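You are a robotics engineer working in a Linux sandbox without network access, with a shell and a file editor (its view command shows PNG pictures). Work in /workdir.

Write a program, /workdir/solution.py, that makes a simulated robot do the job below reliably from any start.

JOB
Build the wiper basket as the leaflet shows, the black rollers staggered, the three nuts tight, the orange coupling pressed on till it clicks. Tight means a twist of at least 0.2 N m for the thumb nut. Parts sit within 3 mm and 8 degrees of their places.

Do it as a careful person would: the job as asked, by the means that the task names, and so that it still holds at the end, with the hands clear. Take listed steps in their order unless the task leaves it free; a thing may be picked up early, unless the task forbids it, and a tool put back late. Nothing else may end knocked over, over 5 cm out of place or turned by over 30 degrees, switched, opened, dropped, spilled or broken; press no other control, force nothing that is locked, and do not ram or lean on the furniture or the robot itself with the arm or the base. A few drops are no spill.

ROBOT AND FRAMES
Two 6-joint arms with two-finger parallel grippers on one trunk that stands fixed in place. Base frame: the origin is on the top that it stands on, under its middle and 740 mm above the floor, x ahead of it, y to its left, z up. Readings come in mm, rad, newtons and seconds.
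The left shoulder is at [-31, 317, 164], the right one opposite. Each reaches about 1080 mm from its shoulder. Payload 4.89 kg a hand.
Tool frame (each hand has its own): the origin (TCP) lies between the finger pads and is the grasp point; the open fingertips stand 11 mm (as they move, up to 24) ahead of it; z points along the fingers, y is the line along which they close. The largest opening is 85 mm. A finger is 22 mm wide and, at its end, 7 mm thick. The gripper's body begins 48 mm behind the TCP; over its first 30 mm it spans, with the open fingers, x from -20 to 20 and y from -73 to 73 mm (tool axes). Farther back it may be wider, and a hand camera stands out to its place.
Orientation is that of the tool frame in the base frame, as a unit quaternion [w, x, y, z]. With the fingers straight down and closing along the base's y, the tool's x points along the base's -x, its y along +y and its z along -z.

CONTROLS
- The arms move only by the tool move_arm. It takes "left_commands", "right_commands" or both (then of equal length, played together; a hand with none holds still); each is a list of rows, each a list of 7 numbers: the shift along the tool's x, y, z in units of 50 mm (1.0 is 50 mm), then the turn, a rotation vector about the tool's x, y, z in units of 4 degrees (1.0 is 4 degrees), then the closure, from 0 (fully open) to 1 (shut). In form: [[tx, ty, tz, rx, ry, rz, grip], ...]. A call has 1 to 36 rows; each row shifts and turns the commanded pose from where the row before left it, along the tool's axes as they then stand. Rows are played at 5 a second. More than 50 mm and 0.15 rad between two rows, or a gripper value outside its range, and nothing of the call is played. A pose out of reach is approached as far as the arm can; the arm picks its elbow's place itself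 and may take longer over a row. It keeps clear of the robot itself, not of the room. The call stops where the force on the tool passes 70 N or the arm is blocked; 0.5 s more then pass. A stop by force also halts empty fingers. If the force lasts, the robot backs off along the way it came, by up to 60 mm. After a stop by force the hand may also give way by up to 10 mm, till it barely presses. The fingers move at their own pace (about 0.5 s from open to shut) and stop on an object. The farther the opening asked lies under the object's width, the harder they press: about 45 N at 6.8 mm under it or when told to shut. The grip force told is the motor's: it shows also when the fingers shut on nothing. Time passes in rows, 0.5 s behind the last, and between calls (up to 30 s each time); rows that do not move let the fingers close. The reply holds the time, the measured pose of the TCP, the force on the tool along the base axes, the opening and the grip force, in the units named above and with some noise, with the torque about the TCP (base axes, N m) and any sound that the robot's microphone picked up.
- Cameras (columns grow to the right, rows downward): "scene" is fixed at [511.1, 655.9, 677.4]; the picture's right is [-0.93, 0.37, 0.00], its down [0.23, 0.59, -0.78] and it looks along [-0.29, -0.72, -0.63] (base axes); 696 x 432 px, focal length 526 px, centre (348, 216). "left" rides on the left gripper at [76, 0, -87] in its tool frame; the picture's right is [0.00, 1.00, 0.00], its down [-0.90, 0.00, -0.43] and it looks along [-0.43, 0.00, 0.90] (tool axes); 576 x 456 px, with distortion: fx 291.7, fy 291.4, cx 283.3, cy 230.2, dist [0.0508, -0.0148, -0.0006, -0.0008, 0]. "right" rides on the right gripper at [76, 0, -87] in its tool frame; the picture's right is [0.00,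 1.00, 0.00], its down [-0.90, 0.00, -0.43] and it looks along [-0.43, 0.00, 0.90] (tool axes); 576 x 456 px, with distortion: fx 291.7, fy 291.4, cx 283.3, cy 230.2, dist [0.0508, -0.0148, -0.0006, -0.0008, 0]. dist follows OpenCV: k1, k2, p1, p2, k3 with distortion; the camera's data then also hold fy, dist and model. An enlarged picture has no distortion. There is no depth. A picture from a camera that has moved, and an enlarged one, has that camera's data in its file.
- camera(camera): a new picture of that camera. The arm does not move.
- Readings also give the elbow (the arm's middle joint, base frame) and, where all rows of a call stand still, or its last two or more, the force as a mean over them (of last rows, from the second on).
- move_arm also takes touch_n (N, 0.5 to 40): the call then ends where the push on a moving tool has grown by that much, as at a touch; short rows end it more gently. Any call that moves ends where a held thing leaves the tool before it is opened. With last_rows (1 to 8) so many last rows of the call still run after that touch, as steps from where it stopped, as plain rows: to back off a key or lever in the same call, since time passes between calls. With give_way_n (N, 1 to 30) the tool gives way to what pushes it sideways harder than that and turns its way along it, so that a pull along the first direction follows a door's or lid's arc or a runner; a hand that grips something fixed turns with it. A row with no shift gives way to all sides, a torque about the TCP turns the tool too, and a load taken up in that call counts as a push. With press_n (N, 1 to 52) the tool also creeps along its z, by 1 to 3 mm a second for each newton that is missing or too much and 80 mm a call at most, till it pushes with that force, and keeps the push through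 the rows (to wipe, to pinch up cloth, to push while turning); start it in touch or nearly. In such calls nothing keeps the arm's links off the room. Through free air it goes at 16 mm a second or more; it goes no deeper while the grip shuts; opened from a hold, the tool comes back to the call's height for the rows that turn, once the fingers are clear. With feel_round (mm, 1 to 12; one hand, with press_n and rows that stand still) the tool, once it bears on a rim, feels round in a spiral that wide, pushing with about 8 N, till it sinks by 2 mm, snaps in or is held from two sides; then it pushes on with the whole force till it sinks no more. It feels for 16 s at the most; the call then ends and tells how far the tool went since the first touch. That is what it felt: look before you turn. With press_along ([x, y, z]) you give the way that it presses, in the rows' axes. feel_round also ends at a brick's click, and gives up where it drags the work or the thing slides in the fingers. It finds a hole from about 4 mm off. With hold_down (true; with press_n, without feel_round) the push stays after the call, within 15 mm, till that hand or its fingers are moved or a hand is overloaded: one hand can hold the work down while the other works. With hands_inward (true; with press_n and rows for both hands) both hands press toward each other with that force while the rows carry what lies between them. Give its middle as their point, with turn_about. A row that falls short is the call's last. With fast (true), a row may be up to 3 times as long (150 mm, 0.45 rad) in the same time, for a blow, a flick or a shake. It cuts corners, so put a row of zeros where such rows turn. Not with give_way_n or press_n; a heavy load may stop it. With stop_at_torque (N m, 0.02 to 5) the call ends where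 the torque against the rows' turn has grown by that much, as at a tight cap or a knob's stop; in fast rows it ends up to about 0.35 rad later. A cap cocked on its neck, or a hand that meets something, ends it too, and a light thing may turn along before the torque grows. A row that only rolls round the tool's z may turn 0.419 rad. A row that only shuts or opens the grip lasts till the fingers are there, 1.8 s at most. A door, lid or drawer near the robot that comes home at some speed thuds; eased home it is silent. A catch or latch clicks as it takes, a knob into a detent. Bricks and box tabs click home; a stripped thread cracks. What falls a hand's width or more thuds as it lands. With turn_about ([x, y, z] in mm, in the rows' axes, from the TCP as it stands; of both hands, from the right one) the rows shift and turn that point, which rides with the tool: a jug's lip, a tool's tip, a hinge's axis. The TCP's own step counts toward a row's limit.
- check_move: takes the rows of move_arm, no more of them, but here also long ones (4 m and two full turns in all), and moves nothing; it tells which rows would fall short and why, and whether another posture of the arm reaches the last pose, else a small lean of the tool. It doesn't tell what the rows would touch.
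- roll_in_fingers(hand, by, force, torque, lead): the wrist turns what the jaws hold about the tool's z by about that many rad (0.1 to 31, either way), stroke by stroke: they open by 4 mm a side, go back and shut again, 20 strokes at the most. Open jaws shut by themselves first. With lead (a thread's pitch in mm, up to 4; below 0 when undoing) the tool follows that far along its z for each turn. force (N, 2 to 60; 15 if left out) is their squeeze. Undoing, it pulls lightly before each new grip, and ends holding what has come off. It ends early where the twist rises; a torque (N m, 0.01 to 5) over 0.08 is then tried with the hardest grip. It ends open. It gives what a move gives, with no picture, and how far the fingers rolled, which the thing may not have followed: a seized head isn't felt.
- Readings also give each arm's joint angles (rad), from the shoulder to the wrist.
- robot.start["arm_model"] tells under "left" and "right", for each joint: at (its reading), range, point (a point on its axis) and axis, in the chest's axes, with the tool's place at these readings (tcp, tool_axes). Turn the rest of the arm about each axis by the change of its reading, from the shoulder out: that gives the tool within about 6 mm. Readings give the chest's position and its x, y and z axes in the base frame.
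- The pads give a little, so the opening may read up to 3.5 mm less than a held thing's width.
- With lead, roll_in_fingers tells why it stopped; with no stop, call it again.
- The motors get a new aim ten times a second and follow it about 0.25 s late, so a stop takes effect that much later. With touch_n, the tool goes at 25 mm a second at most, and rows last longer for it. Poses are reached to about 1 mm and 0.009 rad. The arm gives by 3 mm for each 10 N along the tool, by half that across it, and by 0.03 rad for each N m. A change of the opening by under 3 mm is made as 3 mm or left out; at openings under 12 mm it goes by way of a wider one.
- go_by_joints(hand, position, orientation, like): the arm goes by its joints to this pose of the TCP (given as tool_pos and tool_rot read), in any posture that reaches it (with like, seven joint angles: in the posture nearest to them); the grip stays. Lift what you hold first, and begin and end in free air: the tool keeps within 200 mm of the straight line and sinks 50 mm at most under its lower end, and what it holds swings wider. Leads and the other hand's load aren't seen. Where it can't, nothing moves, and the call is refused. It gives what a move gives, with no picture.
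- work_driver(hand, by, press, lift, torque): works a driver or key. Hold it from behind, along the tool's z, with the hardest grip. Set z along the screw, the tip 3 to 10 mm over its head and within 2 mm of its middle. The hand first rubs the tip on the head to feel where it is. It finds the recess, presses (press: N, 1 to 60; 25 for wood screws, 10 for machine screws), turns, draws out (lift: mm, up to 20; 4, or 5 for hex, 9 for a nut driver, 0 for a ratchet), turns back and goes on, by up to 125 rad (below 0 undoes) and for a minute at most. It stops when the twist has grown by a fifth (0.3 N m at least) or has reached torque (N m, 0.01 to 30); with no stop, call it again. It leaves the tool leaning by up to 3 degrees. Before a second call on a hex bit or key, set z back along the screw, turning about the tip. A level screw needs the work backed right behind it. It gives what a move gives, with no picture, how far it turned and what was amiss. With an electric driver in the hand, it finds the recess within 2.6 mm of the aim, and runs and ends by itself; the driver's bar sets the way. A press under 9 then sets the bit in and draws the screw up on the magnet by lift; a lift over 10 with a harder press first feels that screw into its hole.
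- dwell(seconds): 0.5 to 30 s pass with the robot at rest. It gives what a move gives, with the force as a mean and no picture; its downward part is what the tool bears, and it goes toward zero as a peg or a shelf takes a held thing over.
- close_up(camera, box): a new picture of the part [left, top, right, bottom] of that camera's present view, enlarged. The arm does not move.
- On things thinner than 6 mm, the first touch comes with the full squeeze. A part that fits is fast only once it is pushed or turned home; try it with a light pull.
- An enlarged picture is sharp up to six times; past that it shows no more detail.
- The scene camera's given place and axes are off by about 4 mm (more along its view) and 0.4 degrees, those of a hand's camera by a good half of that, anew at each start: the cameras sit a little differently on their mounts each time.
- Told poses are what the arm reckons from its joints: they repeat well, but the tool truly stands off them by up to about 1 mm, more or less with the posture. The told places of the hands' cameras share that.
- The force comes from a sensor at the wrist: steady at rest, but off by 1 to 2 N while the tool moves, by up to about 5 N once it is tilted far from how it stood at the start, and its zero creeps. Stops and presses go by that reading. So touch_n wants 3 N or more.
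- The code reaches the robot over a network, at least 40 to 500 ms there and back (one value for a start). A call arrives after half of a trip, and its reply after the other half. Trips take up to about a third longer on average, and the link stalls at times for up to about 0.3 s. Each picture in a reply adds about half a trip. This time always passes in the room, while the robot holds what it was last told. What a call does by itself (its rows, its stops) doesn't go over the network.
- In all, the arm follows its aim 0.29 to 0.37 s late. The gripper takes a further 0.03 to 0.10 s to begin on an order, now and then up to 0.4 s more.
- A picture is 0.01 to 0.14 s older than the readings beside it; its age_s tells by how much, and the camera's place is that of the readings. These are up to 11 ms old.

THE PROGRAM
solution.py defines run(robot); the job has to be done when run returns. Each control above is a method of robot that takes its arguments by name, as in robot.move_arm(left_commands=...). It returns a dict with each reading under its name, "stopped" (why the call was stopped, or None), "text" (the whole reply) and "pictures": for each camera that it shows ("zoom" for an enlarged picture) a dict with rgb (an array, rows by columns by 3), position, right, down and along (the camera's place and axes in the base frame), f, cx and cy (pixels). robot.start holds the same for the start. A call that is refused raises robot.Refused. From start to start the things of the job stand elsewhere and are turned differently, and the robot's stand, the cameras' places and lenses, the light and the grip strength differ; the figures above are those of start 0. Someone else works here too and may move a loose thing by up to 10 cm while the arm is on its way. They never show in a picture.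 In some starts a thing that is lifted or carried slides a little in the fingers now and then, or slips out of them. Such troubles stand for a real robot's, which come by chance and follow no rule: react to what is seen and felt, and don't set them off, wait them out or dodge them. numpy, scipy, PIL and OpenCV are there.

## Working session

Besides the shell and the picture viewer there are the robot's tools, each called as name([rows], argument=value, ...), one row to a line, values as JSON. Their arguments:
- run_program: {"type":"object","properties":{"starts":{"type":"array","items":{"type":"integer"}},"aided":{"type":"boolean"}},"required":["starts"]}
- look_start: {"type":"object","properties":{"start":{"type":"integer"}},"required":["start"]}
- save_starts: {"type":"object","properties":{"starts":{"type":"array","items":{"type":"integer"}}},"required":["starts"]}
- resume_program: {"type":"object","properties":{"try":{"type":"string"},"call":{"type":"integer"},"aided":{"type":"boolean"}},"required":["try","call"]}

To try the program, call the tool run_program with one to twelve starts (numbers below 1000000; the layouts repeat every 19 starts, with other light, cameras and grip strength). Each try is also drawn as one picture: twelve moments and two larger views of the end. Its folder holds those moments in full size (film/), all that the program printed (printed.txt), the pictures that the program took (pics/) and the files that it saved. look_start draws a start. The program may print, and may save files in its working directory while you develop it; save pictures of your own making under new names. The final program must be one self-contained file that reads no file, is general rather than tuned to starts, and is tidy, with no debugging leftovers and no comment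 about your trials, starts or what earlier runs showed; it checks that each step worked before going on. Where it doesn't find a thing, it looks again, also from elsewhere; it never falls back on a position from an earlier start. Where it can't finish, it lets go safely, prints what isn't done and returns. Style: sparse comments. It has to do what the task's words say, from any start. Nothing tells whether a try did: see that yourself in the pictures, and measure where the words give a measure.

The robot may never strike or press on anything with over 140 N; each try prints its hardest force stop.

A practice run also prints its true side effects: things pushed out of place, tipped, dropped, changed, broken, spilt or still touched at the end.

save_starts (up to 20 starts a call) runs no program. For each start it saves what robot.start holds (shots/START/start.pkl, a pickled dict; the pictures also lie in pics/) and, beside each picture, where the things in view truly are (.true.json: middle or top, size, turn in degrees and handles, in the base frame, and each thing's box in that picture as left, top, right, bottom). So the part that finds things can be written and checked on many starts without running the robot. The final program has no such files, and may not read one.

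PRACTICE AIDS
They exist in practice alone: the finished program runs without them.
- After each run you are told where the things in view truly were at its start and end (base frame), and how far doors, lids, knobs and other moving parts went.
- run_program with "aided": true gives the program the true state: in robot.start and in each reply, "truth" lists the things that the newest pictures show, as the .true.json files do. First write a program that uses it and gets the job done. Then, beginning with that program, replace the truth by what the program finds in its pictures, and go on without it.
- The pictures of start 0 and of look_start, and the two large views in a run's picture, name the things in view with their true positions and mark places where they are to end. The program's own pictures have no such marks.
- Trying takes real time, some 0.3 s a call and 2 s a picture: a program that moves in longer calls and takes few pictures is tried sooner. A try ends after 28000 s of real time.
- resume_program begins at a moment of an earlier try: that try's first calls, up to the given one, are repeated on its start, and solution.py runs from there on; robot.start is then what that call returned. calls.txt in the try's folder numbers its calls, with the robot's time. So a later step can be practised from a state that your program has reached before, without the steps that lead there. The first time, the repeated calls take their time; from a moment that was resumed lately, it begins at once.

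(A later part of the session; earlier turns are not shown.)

```bash
cd /workdir; ls
```

```text
__pycache__
build.sh
dev.py
dv.py
ed.py
exp.py
exp_drop.py
exp_probe.py
exp_verify.py
fake.py
final.py
final_040.py
kin.py
m1.py
m2.py
mast.py
mast2.py
mont.py
off.py
ortho.py
ov.py
pics
resume.txt
resume_51.txt
resume_57.txt
runs
sheet.py
shots
solution.py
src
src_032
src_035
src_040
src_old
st.py
start0
t.py
t1.py
t10.py
t11.py
t12.py
t13.py
t14.py
t15.py
t16.py
t17.py
t18.py
t19.py
t2.py
t3.py
t4.py
t5.py
t6.py
t7.py
t8.py
t9.py
tcal.py
tdim.py
tmp.png
tparts.py
tplan.py
tring.py
tsurvey.py
view
```

```bash
cd /workdir; cat exp.py; cat src/5_fit.py
```

```text
START=int(os.getcwd().split('start')[-1]) if 'start' in os.getcwd() else 0
RNG=np.random.default_rng(START); LAST=[[]]; N=[0]; OUT=[]
print=lambda *a:None
_ga=Proxy.__getattr__
def ga(s,n):
    f=_ga(s,n)
    def g(**k):
        x=f(**k)
        if x.get('truth'): LAST[0]=x['truth']
        if 'heard' in x: note('   heard',x['heard'])
        return x
    return g
Proxy.__getattr__=ga
def tr():
    T={t['name']:t for t in LAST[0]}
    return [(T[k]['centre'],T[k].get('tilt')) if k in T else None for k in ('drive coupling','top plate')]
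def checkpoint(job):
    if CLOCK[0]>520 or N[0]>=16: raise RuntimeError('time')
    if N[0] and not job.lost: job.tries=job.jams=0
def trial(self):
    def options(hand, held):
        above, down = (carrying(held, self.basket.at(z), YAWS) for z in (STUB_TOP + 20, HUB_TOP))
        return above, self.room.slack(hand, [above, down], 25 + CLEAR).min(0), 0
    hand = self.fetch('coupling', COUPLING_REST * UP, options)
    r=[0,1.4,0.7,1.4,0,2.1][N[0]%6]; o=r*heading(RNG.uniform(0,2*PI)); N[0]+=1
    top, entry, down = (shifted(self.holding(hand, z * UP),o) for z in (STUB_TOP + 20, STUB_TOP + 4, HUB_TOP - 2))
    with hand.dip([top], 25 + CLEAR):
        hand.line_up(entry); f0=hand.force; e=hand.pose[:3]-entry[:3]
        hand.follow([down], pace=0.7, touch_n=10)
        d1=hand.pose[:3]-down[:3]; f1=hand.force-f0; t1=tr()
        here=hand.aimed(); here[:2]=down[:2]; along=[float(c) for c in -UP @ hand.axes]; mode=START%4; txt=''
        if mode==0: hand.play([hand.aimed()]*8,press_n=15,press_along=along)
        if mode==1:
            P=[shifted(self.holding(hand,(HUB_TOP-2+d1[2])*UP,here[3]+a*DEG),o) for a in (0,0,0,3,6,9,6,3,0,-3,-6,-9,-6,-3,0,0,0)]
            hand.play(P,press_n=12,press_along=along)
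        if mode==2:
            P=[here]*3+[shifted(here,1.3*heading(a)) for a in np.arange(13)*PI/6]+[here]*3
            hand.play(P,press_n=12,press_along=along)
        if mode==3:
            hand.play([hand.aimed()]*4,press_n=13,press_along=along,feel_round=3); txt=str(hand.reply['stopped'])[:200]
        d2=hand.pose[:3]-down[:3]; f2=hand.force-f0; t2=tr()
        hand.go([top]); f3=hand.force-f0
        OUT.append(dict(o=o,e=e,d1=d1,f1=f1,t1=t1,d2=d2,f2=f2,t2=t2,f3=f3,t3=tr(),pose=here,txt=txt,name=hand.name)); pickle.dump(OUT,open('out.pkl','wb'))
        note('TRIAL',r,d1,d2,f2,f3,txt)
        raise Stuck('ok')
_init=Job.__init__
def init(s,r):
    _init(s,r); s.todo=[s.todo[9],('trial',trial)]
Job.__init__=init


# ---------------------------------------------------------------- measuring things by their edges

def cross_section(outline):
    """The material of a turned piece on a 0.1 mm raster (height by radius), a hair smaller than it is."""
    mask = np.zeros((1500, 520), np.uint8)
    cv2.fillPoly(mask, [np.int32(np.round(10 * np.array(outline))) + [0, 10]], 1)
    return cv2.erode(mask, np.ones((5, 5), np.uint8)) > 0


SECTION = {kind: cross_section(outline) for kind, outline in OUTLINE.items()}


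def hidden_by(thing, points, eye):
    """Which of the points (base frame) the thing hides from the eye."""
    steps = np.r_[0.5, 1, 1.6, 2.4, np.arange(3.5, 170, 2.5)]
    rays = (points[:, None] + steps[:, None] * unit(eye - points)[:, None] - thing.origin) @ thing.axes
    hidden = np.zeros(len(points), bool)
    for kind, place in thing.solids():
        local = rays - place
        row = np.clip(local[..., 2] * 10 + 10.5, 0, 1499).astype(int)
        column = np.clip(np.hypot(local[..., 0], local[..., 1]) * 10 + 0.5, 0, 519).astype(int)
        hidden |= SECTION[kind][row, column].any(1)
    return hidden


def visible_edges(thing, view, only=None):
    """Points on the edges that the view should show, and the edges' directions, in the thing's own frame."""
    eye = (view.position - thing.origin) @ thing.axes
    points, ways = [], []
    for kind, place in thing.solids():
        if kind == 'hex' or only is not None and not only(kind, place):
            continue
        outline = OUTLINE[kind]
        for (r, z), (r2, z2) in zip(outline, outline[1:] + outline[:1]):
            if r > 0:
                angles = np.linspace(0, 2 * PI, int(np.clip(7 * r, 28, 130)), endpoint=False)
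                points.append(place + r * heading(angles) + z * UP)
                ways.append(heading(angles + PI / 2))
            sight = eye - place
            if r == r2 and 0 < r < norm(sight[:2]) and z2 > z + 2:
                heights = np.linspace(z + 0.7, z2 - 0.7, int(np.clip(z2 - z, 4, 30)))[:, None]
                for sign in (-1, 1):
                    side = heading(np.arctan2(sight[1], sight[0]) + sign * np.arccos(r / norm(sight[:2])))
                    points.append(place + r * side + heights * UP)
                    ways.append(np.tile(UP, (len(heights), 1)))
    points, ways = np.concatenate(points), np.concatenate(ways)
    world = thing.origin + points @ thing.axes.T
    keep = (world[:, 2] > -1) & view.free_sight(world)
    keep[keep] = ~hidden_by(thing, world[keep], view.position)
    return points[keep], ways[keep]


def edge_pixels(thing, view, points, ways):
    pixels = view.project(thing.origin + points @ thing.axes.T)
    along = unit(view.project(thing.origin + (points + 0.1 * ways) @ thing.axes.T) - pixels)
    return pixels, along[:, ::-1] * [1, -1]


def edge_strength(view, pixels, normals, blur):
    """The colour step across each normal, in units of the picture's grain."""
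    if blur not in view.cache:
        smooth = cv2.GaussianBlur(np.sqrt(view.rgb + 4), (0, 0), blur)
        slopes = [cv2.Sobel(smooth, cv2.CV_32F, *order, ksize=3) / 8 for order in ((1, 0), (0, 1))]
        grain = max(np.median(norm(slopes[0][::3, ::3])), 0.035 / blur)
        view.cache[blur] = [slope / grain for slope in slopes]
    across, down = (sample(slope, pixels) for slope in view.cache[blur])
    return norm(across * normals[..., :1] + down * normals[..., 1:])


def scale_of(thing, view):
    """Pixels per mm at the thing."""
    return view.focal[0] / max(view.depth(thing.middle()), 30)


def search(thing, view, shifts, only=None):
    """Moves the thing by the shift at which its edges fit the view best; gives that fit."""
    points, ways = visible_edges(thing, view, only)
    if len(points) < 10:
        return 0.0
    step = len(points) // 300 + 1
    points, ways = points[::step], ways[::step]
    normals = edge_pixels(thing, view, points, ways)[1]
    pixels = view.project(thing.origin + shifts[:, None] + points @ thing.axes.T)
    blur = max(round(0.45 * scale_of(thing, view)), 1)
    strength = edge_strength(view, pixels, normals, blur)
    stray = edge_strength(view, pixels, normals[:, ::-1] * [1, -1], blur)
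    score = (np.maximum(strength - 1.5 * stray, 0) / (strength + 8)).mean(1)
    thing.origin = thing.origin + shifts[score.argmax()]
    return score.max()


def match(thing, view, points, ways, reach):
    """For each edge point, the picture's edge within about reach pixels: pixels, normals and weights."""
    pixels, normals = edge_pixels(thing, view, points, ways)
    offsets = np.arange(-int(2.5 * reach) - 2, int(2.5 * reach) + 3.0)
    ray = pixels[:, None] + offsets[:, None] * normals[:, None]
    along = normals[:, None, ::-1] * [1.5, -1.5]
    profile = np.mean([edge_strength(view, ray + k * along, normals[:, None], 1.2) for k in (-1, 0, 1)], 0)
    before, here, after = profile[:, :-2], profile[:, 1:-1], profile[:, 2:]
    peak = (here > before) & (here >= after)
    place = offsets[1:-1] + 0.5 * (after - before) / np.where(peak, 2 * here - before - after, 1) * peak
    weights = peak * ramp(here, 2.0, 5.0) * (0.5 + here / (2 * here + 30) * 2) * np.exp(-0.5 * (place / reach) ** 2)
    total = weights.sum(1)
    offset = (weights * place).sum(1) / np.maximum(total, 1e-9)
    return pixels + offset[:, None] * normals, normals, np.minimum(total, 1)


def share_shown(basket, view, kind, place):
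    """How much of the upper edges of a part on the basket the view bears out."""
    points, ways = visible_edges(basket, view, lambda k, p: k == kind and norm(p - place) < 0.1)
    upper = points[:, 2] > place[2] + 4
    if upper.sum() < 10:
        return 0.0
    return float(match(basket, view, points[upper], ways[upper], 0.6 * scale_of(basket, view))[2].mean())


def least_squares(residuals, spread, rounds=2):
    """Gauss-Newton from zero; spread tells how far each unknown is expected to stray."""
    spread = np.asarray(spread, float)
    x = np.zeros(len(spread))
    for _ in range(rounds):
        error = residuals(x * spread)
        slope = np.array([residuals((x + 1e-3 * e) * spread) - error for e in np.eye(len(x))]).T / 1e-3
        x -= np.linalg.solve(slope.T @ slope + np.eye(len(x)), slope.T @ error + x)
    return x * spread


def nudged(thing, change):
    """Origin and axes after a shift and a turn about the thing's middle, both in the base frame."""
    spin = turn(change[3:])
    return thing.middle() + change[:3] + spin @ (thing.origin - thing.middle()), spin @ thing.axes


def misfit(origin, axes, view, points, targets, normals, weights):
    return np.sqrt(weights) * dot(view.project(origin + points @ axes.T) - targets, normals)


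SLIDE = np.array([[5, 0, 0, 0, 0, 0], [0, 5, 0, 0, 0, 0]], float)
SLIDE_AND_SPIN = np.vstack([SLIDE, [0, 0, 0, 0, 0, 0.1]])
PROPPED = np.diag([5, 5, 2, 0.05, 0.05, 0.1])
ALL_WAYS = np.diag([3, 3, 3, 0.01, 0.01, 0.05])


def refine(thing, view, freedoms, only=None, reach=1.2):
    """Fits the thing to the view's edges along the freedoms (rows of shift and turn); gives the share that fits."""
    scale = scale_of(thing, view)
    for i, pixels in enumerate(np.geomspace(max(reach * scale, 1.3), 1.3, 10)):
        if i % 5 == 0:
            points, ways = visible_edges(thing, view, only)
            if len(points) < 10:
                return 0.0
        pairs = (points, *match(thing, view, points, ways, pixels))
        change = least_squares(lambda x: misfit(*nudged(thing, x @ freedoms), view, *pairs), np.ones(len(freedoms)), 1)
        thing.origin, thing.axes = nudged(thing, change @ freedoms)
    thing.pairs = pairs
    return float(pairs[-1].mean())


def best_spin(thing, view, only=None):
    """Turns a three-fold thing about its axis to where its edges fit best."""
    start, best = thing.axes, (-1, None)
    for angle in np.arange(-60, 60, 2.5) * DEG:
        thing.axes = start @ turn(angle * UP)
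        best = max(best, (search(thing, view, np.zeros((1, 3)), only), angle))
    thing.axes = start @ turn(best[1] * UP)


def measure(thing, view, reach=12.0, spin=False):
    """Finds a thing that rests on the bench near its expected place; gives the share of its edges that fit."""
    shifts = grid(-reach, reach + 0.1, -reach, reach + 0.1, 1.0).reshape(-1, 3)
    if spin:
        search(thing, view, shifts, lambda kind, place: kind == thing.kind)
        refine(thing, view, SLIDE, lambda kind, place: kind == thing.kind)
        best_spin(thing, view, lambda kind, place: kind != thing.kind)
    else:
        search(thing, view, shifts)
    freedoms = SLIDE_AND_SPIN if thing.kind in ('frame', 'plate') else SLIDE
    if not thing.plumb():
        freedoms = SLIDE_AND_SPIN if 'roller' in thing.kind else PROPPED
    return refine(thing, view, freedoms, reach=2.0 if spin else 1.2)


def likeliest_rest(thing, view):
    """Tries all the ways in which a part may rest at about this place; gives the best fit and that part."""
    kind, rough = thing.kind, []
    shifts = grid(-12, 12.1, -12, 12.1, 1.2).reshape(-1, 3)
    for lean in RESTS[kind]:
        azimuths = np.arange(0, 180 if 'roller' in kind else 360, 30 if kind == 'plate' else 12) if lean % 180 else [0]
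        trials = [resting(kind, thing.middle(), lean * DEG, azimuth * DEG) for azimuth in azimuths]
        scores = [search(trial, view, shifts, lambda piece, place: piece == kind) for trial in trials]
        rough += [trials[i] for i in np.argsort(scores)[-2:]]
    fits = [measure(trial, view, 2, kind == 'plate') - 0.03 * (not trial.upright()) for trial in rough]
    note('  rests', *[f'{np.arccos(t.axes[2, 2].round(6)) / DEG:.0f}:{f:.2f}' for t, f in zip(rough, fits)])
    return max(fits), rough[np.argmax(fits)]


def measure_basket(basket, view, reach):
    """Finds the basket within reach of its last place, first as it was turned; tells whether it is there."""
    tried = []
    for spin in (False, True):
        trial = basket.plus()
        trial.level()
        if spin and reach > 20:
            shifts = grid(-reach, reach, -reach, reach, 1.5).reshape(-1, 3)
            search(trial, view, shifts[norm(shifts) < reach], lambda kind, place: kind in ('frame', 'plate'))
        measure(trial, view, 12 if spin else 6, spin)
        tried.append((refine(trial, view, ALL_WAYS), trial))
        if tried[-1][0] > 0.6:
            break
    fit, trial = max(tried, key=lambda entry: entry[0])
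    note(' basket', fit, trial.at(140) - basket.at(140), (trial.spin() - basket.spin()) / DEG, trial.axes[:2, 2] / DEG, pic=(view, trial))
    if fit > 0.5:
        basket.origin, basket.axes = trial.origin, trial.axes
    return fit > 0.5
```

```bash
cd /workdir; cat src/6_job.py
```

```text
# ---------------------------------------------------------------- the job

# How a standing part is taken: its width there, the height of the grip's middle, how far the fingertips
# reach past that, and the height that they have to stay above.
GRIP = {'long roller': (26, 35, 10, 0), 'short roller': (26, 16, 9, 0), 'nut': (26.5, 10.5, 6, 0),
        'coupling': (25, 14, 8, 0), 'plate': (22, 19, 9, PLATE_TOP)}
YAWS = np.arange(-180, 180, 10) * DEG
TILTS = np.array([0, -12, 12, -22, 22, -30, 30, -38, 38]) * DEG
TURNING_TILTS = np.arange(-60, 69, 8) * DEG
# The tool's tilts, in degrees, at which the camera guides a part well enough to its place.
FITTING_TILTS = {'long roller': (-62, 56), 'short roller': (-62, 56), 'nut': (-4, 4), 'coupling': (-42, 16),
                 'plate': (-42, 16)}
CLEAR = 16
SWING = 42 * DEG
NUT_OPEN = 34
NUT_START = STUD_TOP - 3.5
NUT_SEAT = SHOULDER + PLATE_TOP
NUT_GRIP = tip_reach(26) + 5
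TIGHT = 0.31
HUB_TOP = SHOULDER + 28
STUB_TOP = SHOULDER + 40
COUPLING_REST = HUB_TOP + 4.5
TRIES = 8


def rod_place(rod, height):
    return ROD_CIRCLE * heading(TRIAD[rod]) + height * UP


def poses_at(place, yaws):
    return np.array([[*place, yaw, 0] for yaw in yaws])


def grasp_poses(thing, yaws, tilts):
    width, height, bite, floor = GRIP[thing.kind]
    poses = np.c_[np.zeros((len(yaws), 3)), yaws, tilts]
    x, _, z = np.moveaxis(tool_axes(poses), -1, 0)

    def least_height(up):
        return 2.5 + bite * np.maximum(-z @ up, 0) + 11 * np.abs(x @ up)

    middles = thing.at(np.maximum(height, floor + least_height(thing.axes[:, 2]))[:, None])
    middles[:, 2] = np.maximum(middles[:, 2], least_height(UP))
    poses[:, :3] = middles - (tip_reach(width) - bite) * z
    return poses


def carrying(held, place, yaws, lean=0.0):
    """Tool poses that hold the part upright, or at this lean, with its underside's middle at the place."""
    yaws = np.asarray(yaws, float)
    poses = np.zeros(yaws.shape + (5,))
    poses[..., 3], poses[..., 4] = yaws, wrap(np.arctan2(-held.axes[0, 2], -held.axes[2, 2]) + lean)
    poses[..., :3] = place - tool_axes(poses) @ held.origin
    return poses


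def putting(held, spot, lift, yaws, lean):
    return carrying(held, spot + (rest_height(held.kind, lean) + lift) * UP, yaws, lean)


def least_lean(held):
    """The lean nearest to upright, in quarter turns, at which the hand can put the part on the bench."""
    for lean in (0, PI / 2, -PI / 2):
        pose = putting(held, np.zeros(3), 3, 0, lean)
        tool = hand_spheres(GRIP[held.kind][0] + CLEAR)
        if abs(pose[4]) < 70 * DEG and (pose[2] + tool[:, :3] @ tool_axes(pose)[2] - tool[:, 3]).min() > 1.5:
            return lean
    return PI


def rights_to(lean):
    """A test for grips that let the hand bring a part to this lean or nearer to upright."""
    return lambda hand, held: abs(least_lean(held)) <= lean + 0.1


class Job:
    def __init__(self, robot):
        self.robot = robot
        self.room = Room()
        self.hands = [Hand(robot, name, self.room) for name in SIDE]
        self.basket = None
        self.underway = None
        self.missed = []
        self.lost = True
        self.tries = self.jams = 0
        self.todo = []
        for layer in range(3):
            for rod in range(3):
                kind = 'short roller' if rod == layer else 'long roller'
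                self.todo.append((f'{kind} on rod {rod + 1} in layer {layer + 1}', Job.fit_roller, kind, rod))
        self.todo.append(('top plate on the rods', Job.fit_plate))
        for rod in range(3):
            self.todo += [(f'nut on rod {rod + 1}', Job.fit_nut, rod),
                          (f'nut on rod {rod + 1} tight', Job.screw_down, rod)]
        self.todo += [('coupling on the hub', Job.fit_coupling), ('coupling pressed home', Job.press_coupling)]

    def work(self):
        """Takes the steps in their order; after trouble it looks for all things anew and takes the step again."""
        while self.todo and self.tries < TRIES:
            name, step, *arguments = self.todo[0]
            checkpoint(self)  #dev
            try:
                if self.lost:
                    self.locate()
                else:
                    step(self, *arguments)
            except (Trouble, self.robot.Refused) as trouble:
                print(f'Trouble with "{name}": {trouble}.')
                note('TROUBLE', name, trouble)
                self.tries += 1
                self.jams += isinstance(trouble, Stuck)
                self.lost = not isinstance(trouble, Stuck)

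    def step_done(self):
        del self.todo[0]
        self.underway = None
        self.tries = self.jams = 0
        for hand in self.hands:
            hand.dead_ends.clear()

    def finish(self):
        """Puts down what is still held and takes the hands away."""
        for hand in self.hands:
            with suppress(Trouble, self.robot.Refused):
                if hand.held:
                    self.set_aside(hand, rights_to(PI))
        for hand in self.hands:
            with suppress(Trouble, self.robot.Refused):
                hand.rise()
                hand.park()

    def holder(self):
        return next((hand for hand in self.hands if hand.held), None)

    # ------------------------------------------------------------ looking

    def locate(self):
        room = self.room
        for hand in self.hands:
            hand.rise()
        if self.basket is None:
            self.prepare()
        else:
            self.seek_basket()
            used = ['frame'] + [kind for kind, _ in self.basket.fitted] + [h.held.kind for h in self.hands if h.held]
            wanted = {kind: count - used.count(kind) for kind, count in KIT.items()}
            room.things = find_things(self.survey(), wanted, [self.basket], fallen=True) if any(wanted.values()) else []
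        note('things', *[f'{t.kind[:4]} {t.middle()[0]:.0f},{t.middle()[1]:.0f}{"" if t.upright() else " LYING"} {t.score:.2f};' for t in room.things])
        self.lost = False

    def survey(self):
        """Views of the whole bench, from other places at each try."""
        for hand in sorted(self.hands, key=lambda hand: -abs(hand.pose[1])):
            hand.park()
        views = [View(self.robot.camera(camera='scene')['pictures']['scene'], blockers=self.room.blockers())]
        ahead, swerve = [(0, 0), (0, 0), (60, 0.4), (25, -0.4)][self.tries % 4]
        for hand in self.hands:
            s = hand.side
            hand.shape(0 if hand.held else FULL_GAP)
            for pose in ([175 + ahead, 110 * s, 340, (swerve - PI / 2) * s, 5 * DEG],
                         [150 + ahead, -20 * s, 340, (swerve + PI / 2) * s, -25 * DEG]):
                if hand.reach(pose):
                    views.append(hand.look())
            hand.park()
        return views

    def prepare(self):
        room = self.room
        room.basket = None
        views = self.survey()
        room.leaflet = find_leaflet(views)
        things = find_things(views, KIT, [])
        frames = [thing for thing in things if thing.kind == 'frame']
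        if room.leaflet is None or not frames:
            raise Trouble('the leaflet or the frame is not to be seen')
        room.things = [thing for thing in things if thing.kind != 'frame']
        room.basket = basket = Basket(frames[0].origin)
        for hand in sorted(self.hands, key=lambda hand: -hand.side * self.side_of('nut')):
            self.calibrate(hand, basket)
        front = room.leaflet[2] + PI
        basket.axes = turn((front + wrap(basket.spin() - front, 2 * PI / 3)) * UP)
        self.basket = basket
        self.tries = 0

    def side_of(self, kind):
        return np.sign(sum(thing.origin[1] for thing in self.room.things if thing.kind == kind))

    def viewpoints(self, hand, height):
        """Safe poses from which the hand looks down on the frame, in the order of the wrist's roll."""
        for shift in (0, 30, 60, 100):
            place = self.room.basket.origin * [1, 1, 0] + shift * np.array([0.8, 0.6 * hand.side, 0.5]) + height * UP
            poses = poses_at(place, YAWS)
            poses = poses[self.room.slack(hand, poses, load=hand.load()) > SPARE]
            if len(poses) >= 18:
                break
        if not len(poses):
            raise Trouble(f'the {hand.name} hand cannot look at the frame')
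        return poses[np.argsort(Posture(hand.side, poses).roll)]

    def calibrate(self, hand, basket):
        """Finds how the camera truly sits on the hand, from views of the frame at several turns of the wrist."""
        self.room.other(hand).park()
        poses, sightings = self.viewpoints(hand, 185), []
        for pose in poses[np.round(np.linspace(0.08, 0.92, 4) * (len(poses) - 1)).astype(int)]:
            hand.travel(pose)
            view = hand.look(basket.bounds(6))
            basket.level()
            measure(basket, view, spin=not sightings)
            refine(basket, view, ALL_WAYS, reach=2.0)
            fit = refine(basket, view, ALL_WAYS)
            note('cal', fit, pic=(view, basket))
            if fit > 0.6:
                sightings.append((view, basket.pairs))
        if len(sightings) < 3:
            raise Trouble('the frame is not where it was seen')
        basket.level()

        def misfits(x):
            for view, _ in sightings:
                view.remount(x[:6])
            origin, axes = nudged(basket, np.r_[x[6:8], 0, 0, 0, x[8]])
            return 0.2 * np.concatenate([misfit(origin, axes, view, *pairs) for view, pairs in sightings])

        x = least_squares(misfits, [3, 3, 3, 0.004, 0.004, 0.004, 5, 5, 0.05], 3)
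        note('mount', hand.name, len(sightings), x[:3], np.std(misfits(x)))
        if np.std(misfits(x)) > 0.6:
            raise Trouble('the views of the frame do not agree')
        hand.mount = x[:6]
        basket.origin, basket.axes = nudged(basket, np.r_[x[6:8], 0, 0, 0, x[8]])

    def find_basket(self, hand):
        if not measure_basket(self.basket, hand.look(self.basket.bounds(5)), 12):
            raise Trouble('the frame is not where it was')

    def has_arrived(self, view, reach=12):
        """Whether the view shows the part that is underway in its place; if so, the step is done."""
        basket, (kind, place) = self.basket, self.underway
        for lift in (0, -4.5, 3, 6) if kind == 'coupling' else (0,):
            part = kind, place + lift * UP
            trial = basket.plus(part)
            found = measure_basket(trial, view, reach)
            note(' shown', found and share_shown(trial, view, *part))
            if found and share_shown(trial, view, *part) > 0.62:
                basket.origin, basket.axes, basket.fitted = trial.origin, trial.axes, trial.fitted
                self.step_done()
                return True
        return False

    def confirm(self, hand):
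        if not self.has_arrived(hand.look(self.basket.bounds(5))):
            raise Trouble('the part is not to be seen in its place')

    def confirm_seat(self, hand, place):
        """Sees that the last part has come down to this place."""
        seated = self.basket.plus()
        seated.fitted[-1] = seated.fitted[-1][0], place
        view = hand.look(seated.bounds(5))
        found = measure_basket(seated, view, 12)
        note(' seated', share_shown(seated, view, *seated.fitted[-1]))
        if not found or share_shown(seated, view, *seated.fitted[-1]) < 0.6:
            raise Trouble('the part is not to be seen down on its seat')
        self.basket.fitted = seated.fitted
        self.step_done()

    def seek_basket(self):
        """Finds the basket anew from above, and whether a part that has left the hand came to its place."""
        basket = self.basket
        hand = min(self.hands, key=lambda hand: (hand.held is not None, norm(hand.position - basket.origin)))
        self.room.other(hand).park()
        hand.shape(FULL_GAP)
        found = False
        for height, reach, share in ((270, 115, 0.5), (230, 12, 0.25), (230, 12, 0.75)):
            poses = self.viewpoints(hand, height)
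            hand.travel(poses[int((share + 0.13 * self.tries) % 1 * len(poses))])
            view = hand.look(basket.bounds(reach))
            doubt = self.underway and not self.holder()
            if doubt and self.has_arrived(view, reach):
                return
            found |= measure_basket(basket, view, reach)
            if found and not doubt:
                return
        if not found:
            raise Trouble('the frame is not to be found')
        self.underway = None

    def find_held(self, hand):
        """Measures how the part sits between the fingers."""
        x, y, z = hand.axes.T
        ways = [np.r_[3 * x, 0, 0, 0], np.r_[3 * z, 0, 0, 0], np.r_[y, 0, 0, 0], np.r_[0, 0, 0, 0.05 * y]]
        if hand.held.kind == 'plate':
            axis = hand.carried().axes[:, 2]
            ways += [np.r_[0, 0, 0, 0.05 * axis], np.r_[0, 0, 0, 0.01 * np.cross(y, axis)]]
        view = hand.look(hand.carried().bounds(8))
        view.load = None
        tried = []
        for reach, lean in ((0, 0), (10, 0), (10, 0.15), (10, -0.15), (10, 0.3), (10, -0.3)):
            held = hand.carried()
            held.origin, held.axes = nudged(held, np.r_[0, 0, 0, lean * y])
            search(held, view, grid(-reach, reach + 0.1, -reach, reach + 0.1, 1.0).reshape(-1, 3) @ [x, z, y])
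            tried.append((refine(held, view, np.array(ways), reach=1.5), held))
            if tried[-1][0] > 0.7:
                break
        fit, held = max(tried, key=lambda entry: entry[0])
        note(' held', fit, len(tried), (held.middle() - hand.carried().middle()) @ hand.axes, (held.axes[:, 2] - hand.carried().axes[:, 2]) @ hand.axes / DEG, pic=(view, held))
        if fit > 0.45:
            hand.held = held.within(hand.position, hand.axes)
        return fit > 0.45

    # ------------------------------------------------------------ picking

    def grips(self, hand, thing, yaws, tilts):
        """For each way of taking the thing: the grasp, the pose that points the fingers at it, and the slack."""
        grasps = grasp_poses(thing, yaws, tilts)
        hovers = backed_off(grasps, np.maximum((64 - grasps[:, 2]) / np.cos(tilts) + 24, 45))
        slack = self.room.slack(hand, np.linspace(grasps, hovers, 3), GRIP[thing.kind][0] + CLEAR, skip=thing)
        return grasps, hovers, slack.min(0)

    def best_grips(self, hand, thing, suits):
        """The best few safe ways of taking the thing that suit what follows, as (yaw, tilt)."""
        ways = np.meshgrid(YAWS if thing.plumb() else thing.azimuth() + np.array([0, PI]),
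                           TILTS if thing.upright() else TURNING_TILTS)
        grasps, hovers, slack = self.grips(hand, thing, *(way.ravel() for way in ways))
        sight = chain(thing.middle(), hovers[:, :3] + tool_axes(hovers) @ CAMERA_AT, 10, 12)[:, 1:]
        hidden = gap_to_posts(sight, MAST_POSTS + self.basket.posts()) < 0
        cost = hand.effort(hovers, slack) + 50 * np.abs(grasps[:, 4]) + 25 * hidden
< truncated lines 328-427 >
...  def suits(hand, held, spare=1):
            least, most = FITTING_TILTS[kind]
            return (hand is not barred and least < carrying(held, UP, 0)[4] / DEG < most
                    and options(hand, held)[1].max() > spare)

        barred = self.holder() if self.tries in (3, 5) else None
        for _ in range(14):
            hand = self.holder()
            if hand is None:
                self.pick(*self.choose(kind, suits))
                continue
            if suits(hand, hand.held, 0):
                self.underway = kind, place
                self.room.other(hand).park()
                i = hand.travel_to_best(*options(hand, hand.held))
                note('ready', hand.pose[3:] / DEG)
                if self.find_held(hand):
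                    self.find_basket(hand)
                    if options(hand, hand.held)[1][i] > -1 and suits(hand, hand.held, -1):
                        return hand
                    continue
            self.set_aside(hand, suits)
        raise Trouble(f'the {kind} cannot be brought to its place')

    def holding(self, hand, place, yaws=None):
        """Tool poses that hold the part at a place of the basket; after repeated jams, a little beside it."""
        beside = 0.9 * heading(2.4 * self.jams) * (self.jams > 1)
        place = self.basket.placed(hand.held.kind, place + beside).origin
        return carrying(hand.held, place, hand.aimed()[3] if yaws is None else yaws)

    def on_rod(self, held, rod, height, yaws):
        return carrying(held, self.basket.placed(held.kind, rod_place(rod, height)).origin, yaws)

    # ------------------------------------------------------------ rollers

    def roller_depths(self, hand, held, rod, seat, yaws):
        """For each yaw, how far down the rod the hand can take the roller, and the slack above the rod."""
        heights = np.linspace(STUD_TOP + 18, seat + 1, 20)
        paths = np.array([self.on_rod(held, rod, z, yaws) for z in heights])
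        slack = np.minimum.accumulate(np.minimum(*(self.room.slack(hand, paths, gap) for gap in (26, 38))))
        return heights[np.maximum((slack > 1).sum(0) - 1, 0)], slack[0]

    def fit_roller(self, kind, rod):
        seat = RING_TOP + sum(HEIGHT[below] for below, place in self.basket.fitted
                              if norm(place - rod_place(rod, place[2])) < 1)

        def options(hand, held):
            lows, slack = self.roller_depths(hand, held, rod, seat, YAWS)
            return self.on_rod(held, rod, STUD_TOP + 18, YAWS), np.where(lows < seat + 66, slack, -9), lows

        hand = self.fetch(kind, rod_place(rod, seat), options)
        low = self.roller_depths(hand, hand.held, rod, seat, [hand.aimed()[3]])[0][0]
        top, entry, down = (self.holding(hand, rod_place(rod, z)) for z in (STUD_TOP + 18, STUD_TOP + 5, low))
        with hand.dip([top], 38):
            hand.line_up(entry)
            note(' entry', hand.pose[:3] - entry[:3], hand.force, 'fall', low - seat)
            hand.follow([down], pace=5, touch_n=12)
            note(' down', hand.pose[:3] - down[:3], hand.force)
            if hand.pose[2] > down[2] + 12:
                raise Stuck('it does not go down the rod')
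            hand.held = None
        self.confirm(hand)

    # ------------------------------------------------------------ plate

    def plate_yaws(self, held):
        """The three yaws at which the held plate's holes match the rods."""
        hole = tool_axes(carrying(held, np.zeros(3), 0.0)) @ held.axes[:, 0]
        return self.basket.spin() - np.arctan2(hole[1], hole[0]) + TRIAD

    def fit_plate(self):
        basket, room = self.basket, self.room

        def options(hand, held):
            yaws = self.plate_yaws(held)
            looks, above, down = (carrying(held, basket.at(z), yaws) for z in (STUD_TOP + 25, STUD_TOP + 25, SHOULDER))
            looks[:, :3] -= 75 * heading(yaws)
            slack = room.slack(hand, [looks, above], 22, held.spheres()).min(0)
            return looks, np.minimum(slack, room.slack(hand, down, 22 + CLEAR)), 0

        hand = self.fetch('plate', SHOULDER * UP, options)
        yaw = hand.pose[3] + wrap(self.plate_yaws(hand.held)[0] - hand.pose[3], 2 * PI / 3)
        top, entry, down = (self.holding(hand, z * UP, yaw) for z in (STUD_TOP + 25, STUD_TOP + 4, SHOULDER - 3))
        hand.go([top])
        with hand.dip([top], 22 + CLEAR):
            hand.line_up(entry)
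            note(' entry', hand.pose[:3] - entry[:3], hand.force)
            hand.follow([down], pace=1.6, touch_n=7)
            note(' down', hand.pose[:3] - down[:3], hand.force, hand.torque)
            if hand.pose[2] > down[2] + 5.5:
                raise Stuck('it does not go over the studs')
            hand.held = None
        self.confirm(hand)

    # ------------------------------------------------------------ nuts

    def sweeps(self, hand, rod):
        """The two sets of poses through which the hand can turn this rod's nut past the hub, and their slack."""
        place = self.basket.placed('nut', rod_place(rod, NUT_SEAT + NUT_GRIP)).origin
        yaws = self.basket.spin() + TRIAD[rod] + np.linspace(SWING, -SWING, 5)
        sweeps = np.array([poses_at(place, yaws), poses_at(place, yaws + PI)])
        slack = self.room.slack(hand, [sweeps, backed_off(sweeps, 40)], NUT_OPEN, skip=self.basket).min((0, 2))
        steady = [np.abs(np.diff(Posture(hand.side, sweep).roll)).max() < 1 for sweep in sweeps]
        return sweeps, np.where(steady, slack, -9)

    def nearest_sweep(self, hand, rod):
        return min(self.sweeps(hand, rod)[0], key=lambda sweep: abs(wrap(sweep[0, 3] - hand.pose[3])))

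    def pressed_turn(self, hand, sweep):
        """Turns the nut under a light push, so that it takes the thread."""
        start, end = sweep[[0, -1], 3]
        hand.twist([(start, 1, 0)] * 3 + [(end, 7 * DEG, 0)] + [(end, 1, 0)] * 2, press_n=5)

    def fit_nut(self, rod):
        def options(hand, held):
            sweeps, slack = self.sweeps(hand, rod)
            return self.on_rod(held, rod, STUD_TOP + 22, sweeps[:, 0, 3]), slack, 0

        hand = self.fetch('nut', rod_place(rod, NUT_START), options)
        sweep = self.nearest_sweep(hand, rod)
        top, entry, down = (self.holding(hand, rod_place(rod, STUD_TOP + z)) for z in (22, 3, -8))
        with hand.dip([top], NUT_OPEN):
            hand.line_up(entry)
            note(' entry', hand.pose[:3] - entry[:3], hand.force, hand.held.origin)
            hand.follow([down], pace=1, touch_n=4)
            note(' touch', hand.pose[:3] - down[:3], hand.force, hand.torque)
            if hand.pose[2] > down[2] + 5.2:
                hand.play([hand.aimed()] * 8, press_n=10)
                note(' pressed', hand.pose[:3] - down[:3], hand.force, hand.torque)
            if hand.pose[2] > down[2] + 6:
                raise Stuck('it does not sink onto the stud')
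            self.pressed_turn(hand, sweep)
            note(' turned', hand.position - down[:3], hand.force)
            hand.held = None
        self.confirm(hand)

    def braces(self, hand, rod, sweep):
        """Ways to hold the frame, clear of the other hand's sweep: the poses, their slack and the opening.

        The hand grips another rod's rollers from the side or, where that has more room, presses on the ring.
        """
        basket = self.basket

        def poses_toward(places, azimuths, asides, tilts):
            return np.array([[*basket.placed('frame', place).origin, basket.spin() + azimuth + aside * DEG, tilt * DEG]
                             for place, azimuth in zip(places, azimuths) for aside in asides for tilt in tilts])

        others = [other for other in range(3) if other != rod] * 2
        grips = backed_off(poses_toward(map(rod_place, others, (60, 60, 100, 100)), TRIAD[others],
                                        range(-64, 65, 8), (42, 54, 66, 78)), 8)
        pins = poses_toward(41 * heading(TRIAD + PI / 3) + (RING_TOP + 12) * UP, TRIAD + PI / 3,
                            range(-45, 46, 9), (35, 45, 55))
        pins[:, :3] -= tool_axes(pins) @ [11, 0, tip_reach(0)]
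        beside = [*sweep, *backed_off(sweep[::2], 40)]
        ways = []
        for poses, gap in ((grips, 26 + CLEAR), (pins, 0)):
            paths = np.linspace(poses, backed_off(poses, 55), 3)
            ways.append((poses, self.room.slack(hand, paths, gap, beside=beside).min(0), gap))
        return max(ways, key=lambda way: way[1].max())

    def plan_turning(self, rod):
        """The hand that turns the nut and its sweep, such that they leave room for the other hand."""
        plans = [(min(slack, self.braces(self.room.other(hand), rod, sweep)[1].max(), 4), -hand.pose[2], hand, sweep)
                 for hand in self.hands for sweep, slack in zip(*self.sweeps(hand, rod)) if slack > 0]
        note('plans', *[plan[0] for plan in plans])
        plans = sorted((plan for plan in plans if plan[0] > 0), key=lambda plan: plan[:2], reverse=True)
        if not plans:
            raise Trouble('there is no room for both hands at the basket')
        return plans[self.tries // 2 % len(plans)][2:]

    def screw_down(self, rod):
        """One hand holds the frame, which would else turn along, while the other screws the nut tight."""
        hand, sweep = self.plan_turning(rod)
        helper = self.room.other(hand)
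        helper.park()
        hand.shape(NUT_OPEN)
        hand.travel(backed_off(sweep[0], 40))
        self.find_basket(hand)
        poses, slack, opening = self.braces(helper, rod, sweep)
        helper.shape(opening)
        i = helper.travel_to_best(backed_off(poses, 55), slack, 20 * poses[:, 4])
        note('pin', helper.name, poses[i, :3], poses[i, 3:] / DEG, slack[i], opening)
        with helper.dip([poses[i], backed_off(poses[i], 55)], opening):
            helper.line_up(backed_off(poses[i], 40))
            helper.approach(poses[i])
            if opening:
                helper.grip(26)
            else:
                helper.hold_down(20)
            self.find_basket(hand)
            sweep = self.nearest_sweep(hand, rod)
            with hand.dip([backed_off(sweep[0], 40)], NUT_OPEN):
                hand.line_up(backed_off(sweep[0], 25))
                hand.approach(sweep[0])
                self.run_down(hand, sweep)
                self.tighten(hand, sweep)
        helper.park()
        self.confirm_seat(hand, rod_place(rod, NUT_SEAT))

    def run_down(self, hand, sweep):
        """Turns the nut stroke by stroke, at first three to a call, till the twist rises."""
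        start, end = sweep[[0, -1], 3]
        regrip = [(start, 0.4, NUT_OPEN), (start, 1, NUT_OPEN), (start, 1, 0)]
        if self.tries:
            self.pressed_turn(hand, sweep)
            hand.set_gap(NUT_OPEN)
            hand.line_up(sweep[-1])
        for more in ([] if self.tries else [2] * 7) + [0] * 40:
            stroke = [(end, 0.4 if more else 0.2, 0), (end, 1, 0), (end, 1, NUT_OPEN)]
            hand.twist(regrip)
            stopped = hand.twist(stroke + (regrip + stroke) * more, stop_at_torque=0.15)
            note('  run', hand.position - sweep[0, :3], hand.force, hand.torque[2] * 100, hand.gap, (hand.pose[3] - start) / DEG, hand.reply[self.room.other(hand).name + '_contact_force'][2])
            if stopped:
                return hand.set_gap(NUT_OPEN)
        raise Stuck('the nut does not come down')

    def tighten(self, hand, sweep):
        """Turns on in small steps, with the twist read at rest."""
        start, end = sweep[[0, -1], 3]
        for _ in range(5):
            hand.twist([(start, 0.4, NUT_OPEN), (start, 1, NUT_OPEN)])
            zero, twists = hand.torque[2], []
            hand.twist([(start, 1, 0)] * 2)
            for yaw in np.linspace(start, end, 22)[1:]:
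                hand.twist([(yaw, 2 * DEG, 0)] + [(yaw, 1, 0)] * 2)
                twists.append(hand.torque[2] - zero)
                if twists[-1] > TIGHT:
                    break
            note(' twists', np.array(twists) * 100, hand.force, hand.gap)
            hand.set_gap(NUT_OPEN)
            if max(twists) > TIGHT - 0.03:
                return
        raise Stuck('the nut does not get tight')

    # ------------------------------------------------------------ coupling

    def fit_coupling(self):
        def options(hand, held):
            above, down = (carrying(held, self.basket.at(z), YAWS) for z in (STUB_TOP + 20, HUB_TOP))
            return above, self.room.slack(hand, [above, down], 25 + CLEAR).min(0), 0

        hand = self.fetch('coupling', COUPLING_REST * UP, options)
        top, entry, down = (self.holding(hand, z * UP) for z in (STUB_TOP + 20, STUB_TOP + 4, HUB_TOP - 2))
        with hand.dip([top], 25 + CLEAR):
            hand.line_up(entry)
            note(' entry', hand.pose[:3] - entry[:3], hand.force)
            hand.follow([down], pace=0.7, touch_n=10)
            note(' down', hand.pose[:3] - down[:3], hand.force)
            if hand.pose[2] > down[2] + 9.6:
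                raise Stuck('it does not sink onto the stub')
            hand.held = None
        self.confirm(hand)

    def press_coupling(self):
        """Pushes on the coupling's top with shut fingers, harder step by step, till it clicks."""
        def pushing(yaws):
            return poses_at(self.basket.at(HUB_TOP + HEIGHT['coupling'] + tip_reach(0)), yaws)

        def slack(hand):
            return self.room.slack(hand, [poses, backed_off(poses, 30)], 0, skip=self.basket).min(0)

        poses = pushing(YAWS)
        hand = max(self.hands, key=lambda hand: (slack(hand).max() > SPARE, -norm(hand.position - poses[0, :3])))
        self.room.other(hand).park()
        hand.travel_to_best(backed_off(poses, 30), slack(hand))
        self.find_basket(hand)
        hand.set_gap(0)
        home, clicked = pushing([hand.aimed()[3]])[0], False
        with hand.dip([backed_off(home, 30)], 0):
            hand.line_up(backed_off(home, 14))
            zero = hand.force[2]
            hand.follow([backed_off(home, -3)], pace=1, touch_n=4)
            note(' touch', hand.position - home[:3], hand.force)
            push = hand.aimed()
            while not clicked and hand.force[2] - zero < 40 and push[2] > home[2] - 20:
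                push = backed_off(push, -2)
                hand.read(self.robot.move_arm(**{hand.name + '_commands': [hand.row((0, 0, z)) for z in (1, 1, 0, 0)]}))
                clicked = 'heard' in hand.reply
                note(' push', hand.position - home[:3], hand.force)
            hand.rebase()
            if hand.pose[2] > home[2] + 1:
                raise Stuck('it does not click home')
        hand.set_gap(FULL_GAP)
        self.confirm_seat(hand, HUB_TOP * UP)


def run(robot):
    job = Job(robot)
    job.work()
    job.finish()
    if job.todo:
        print('Not done: ' + '; '.join(name for name, *_ in job.todo) + '.')
    else:
        print('The wiper basket is built.')
```

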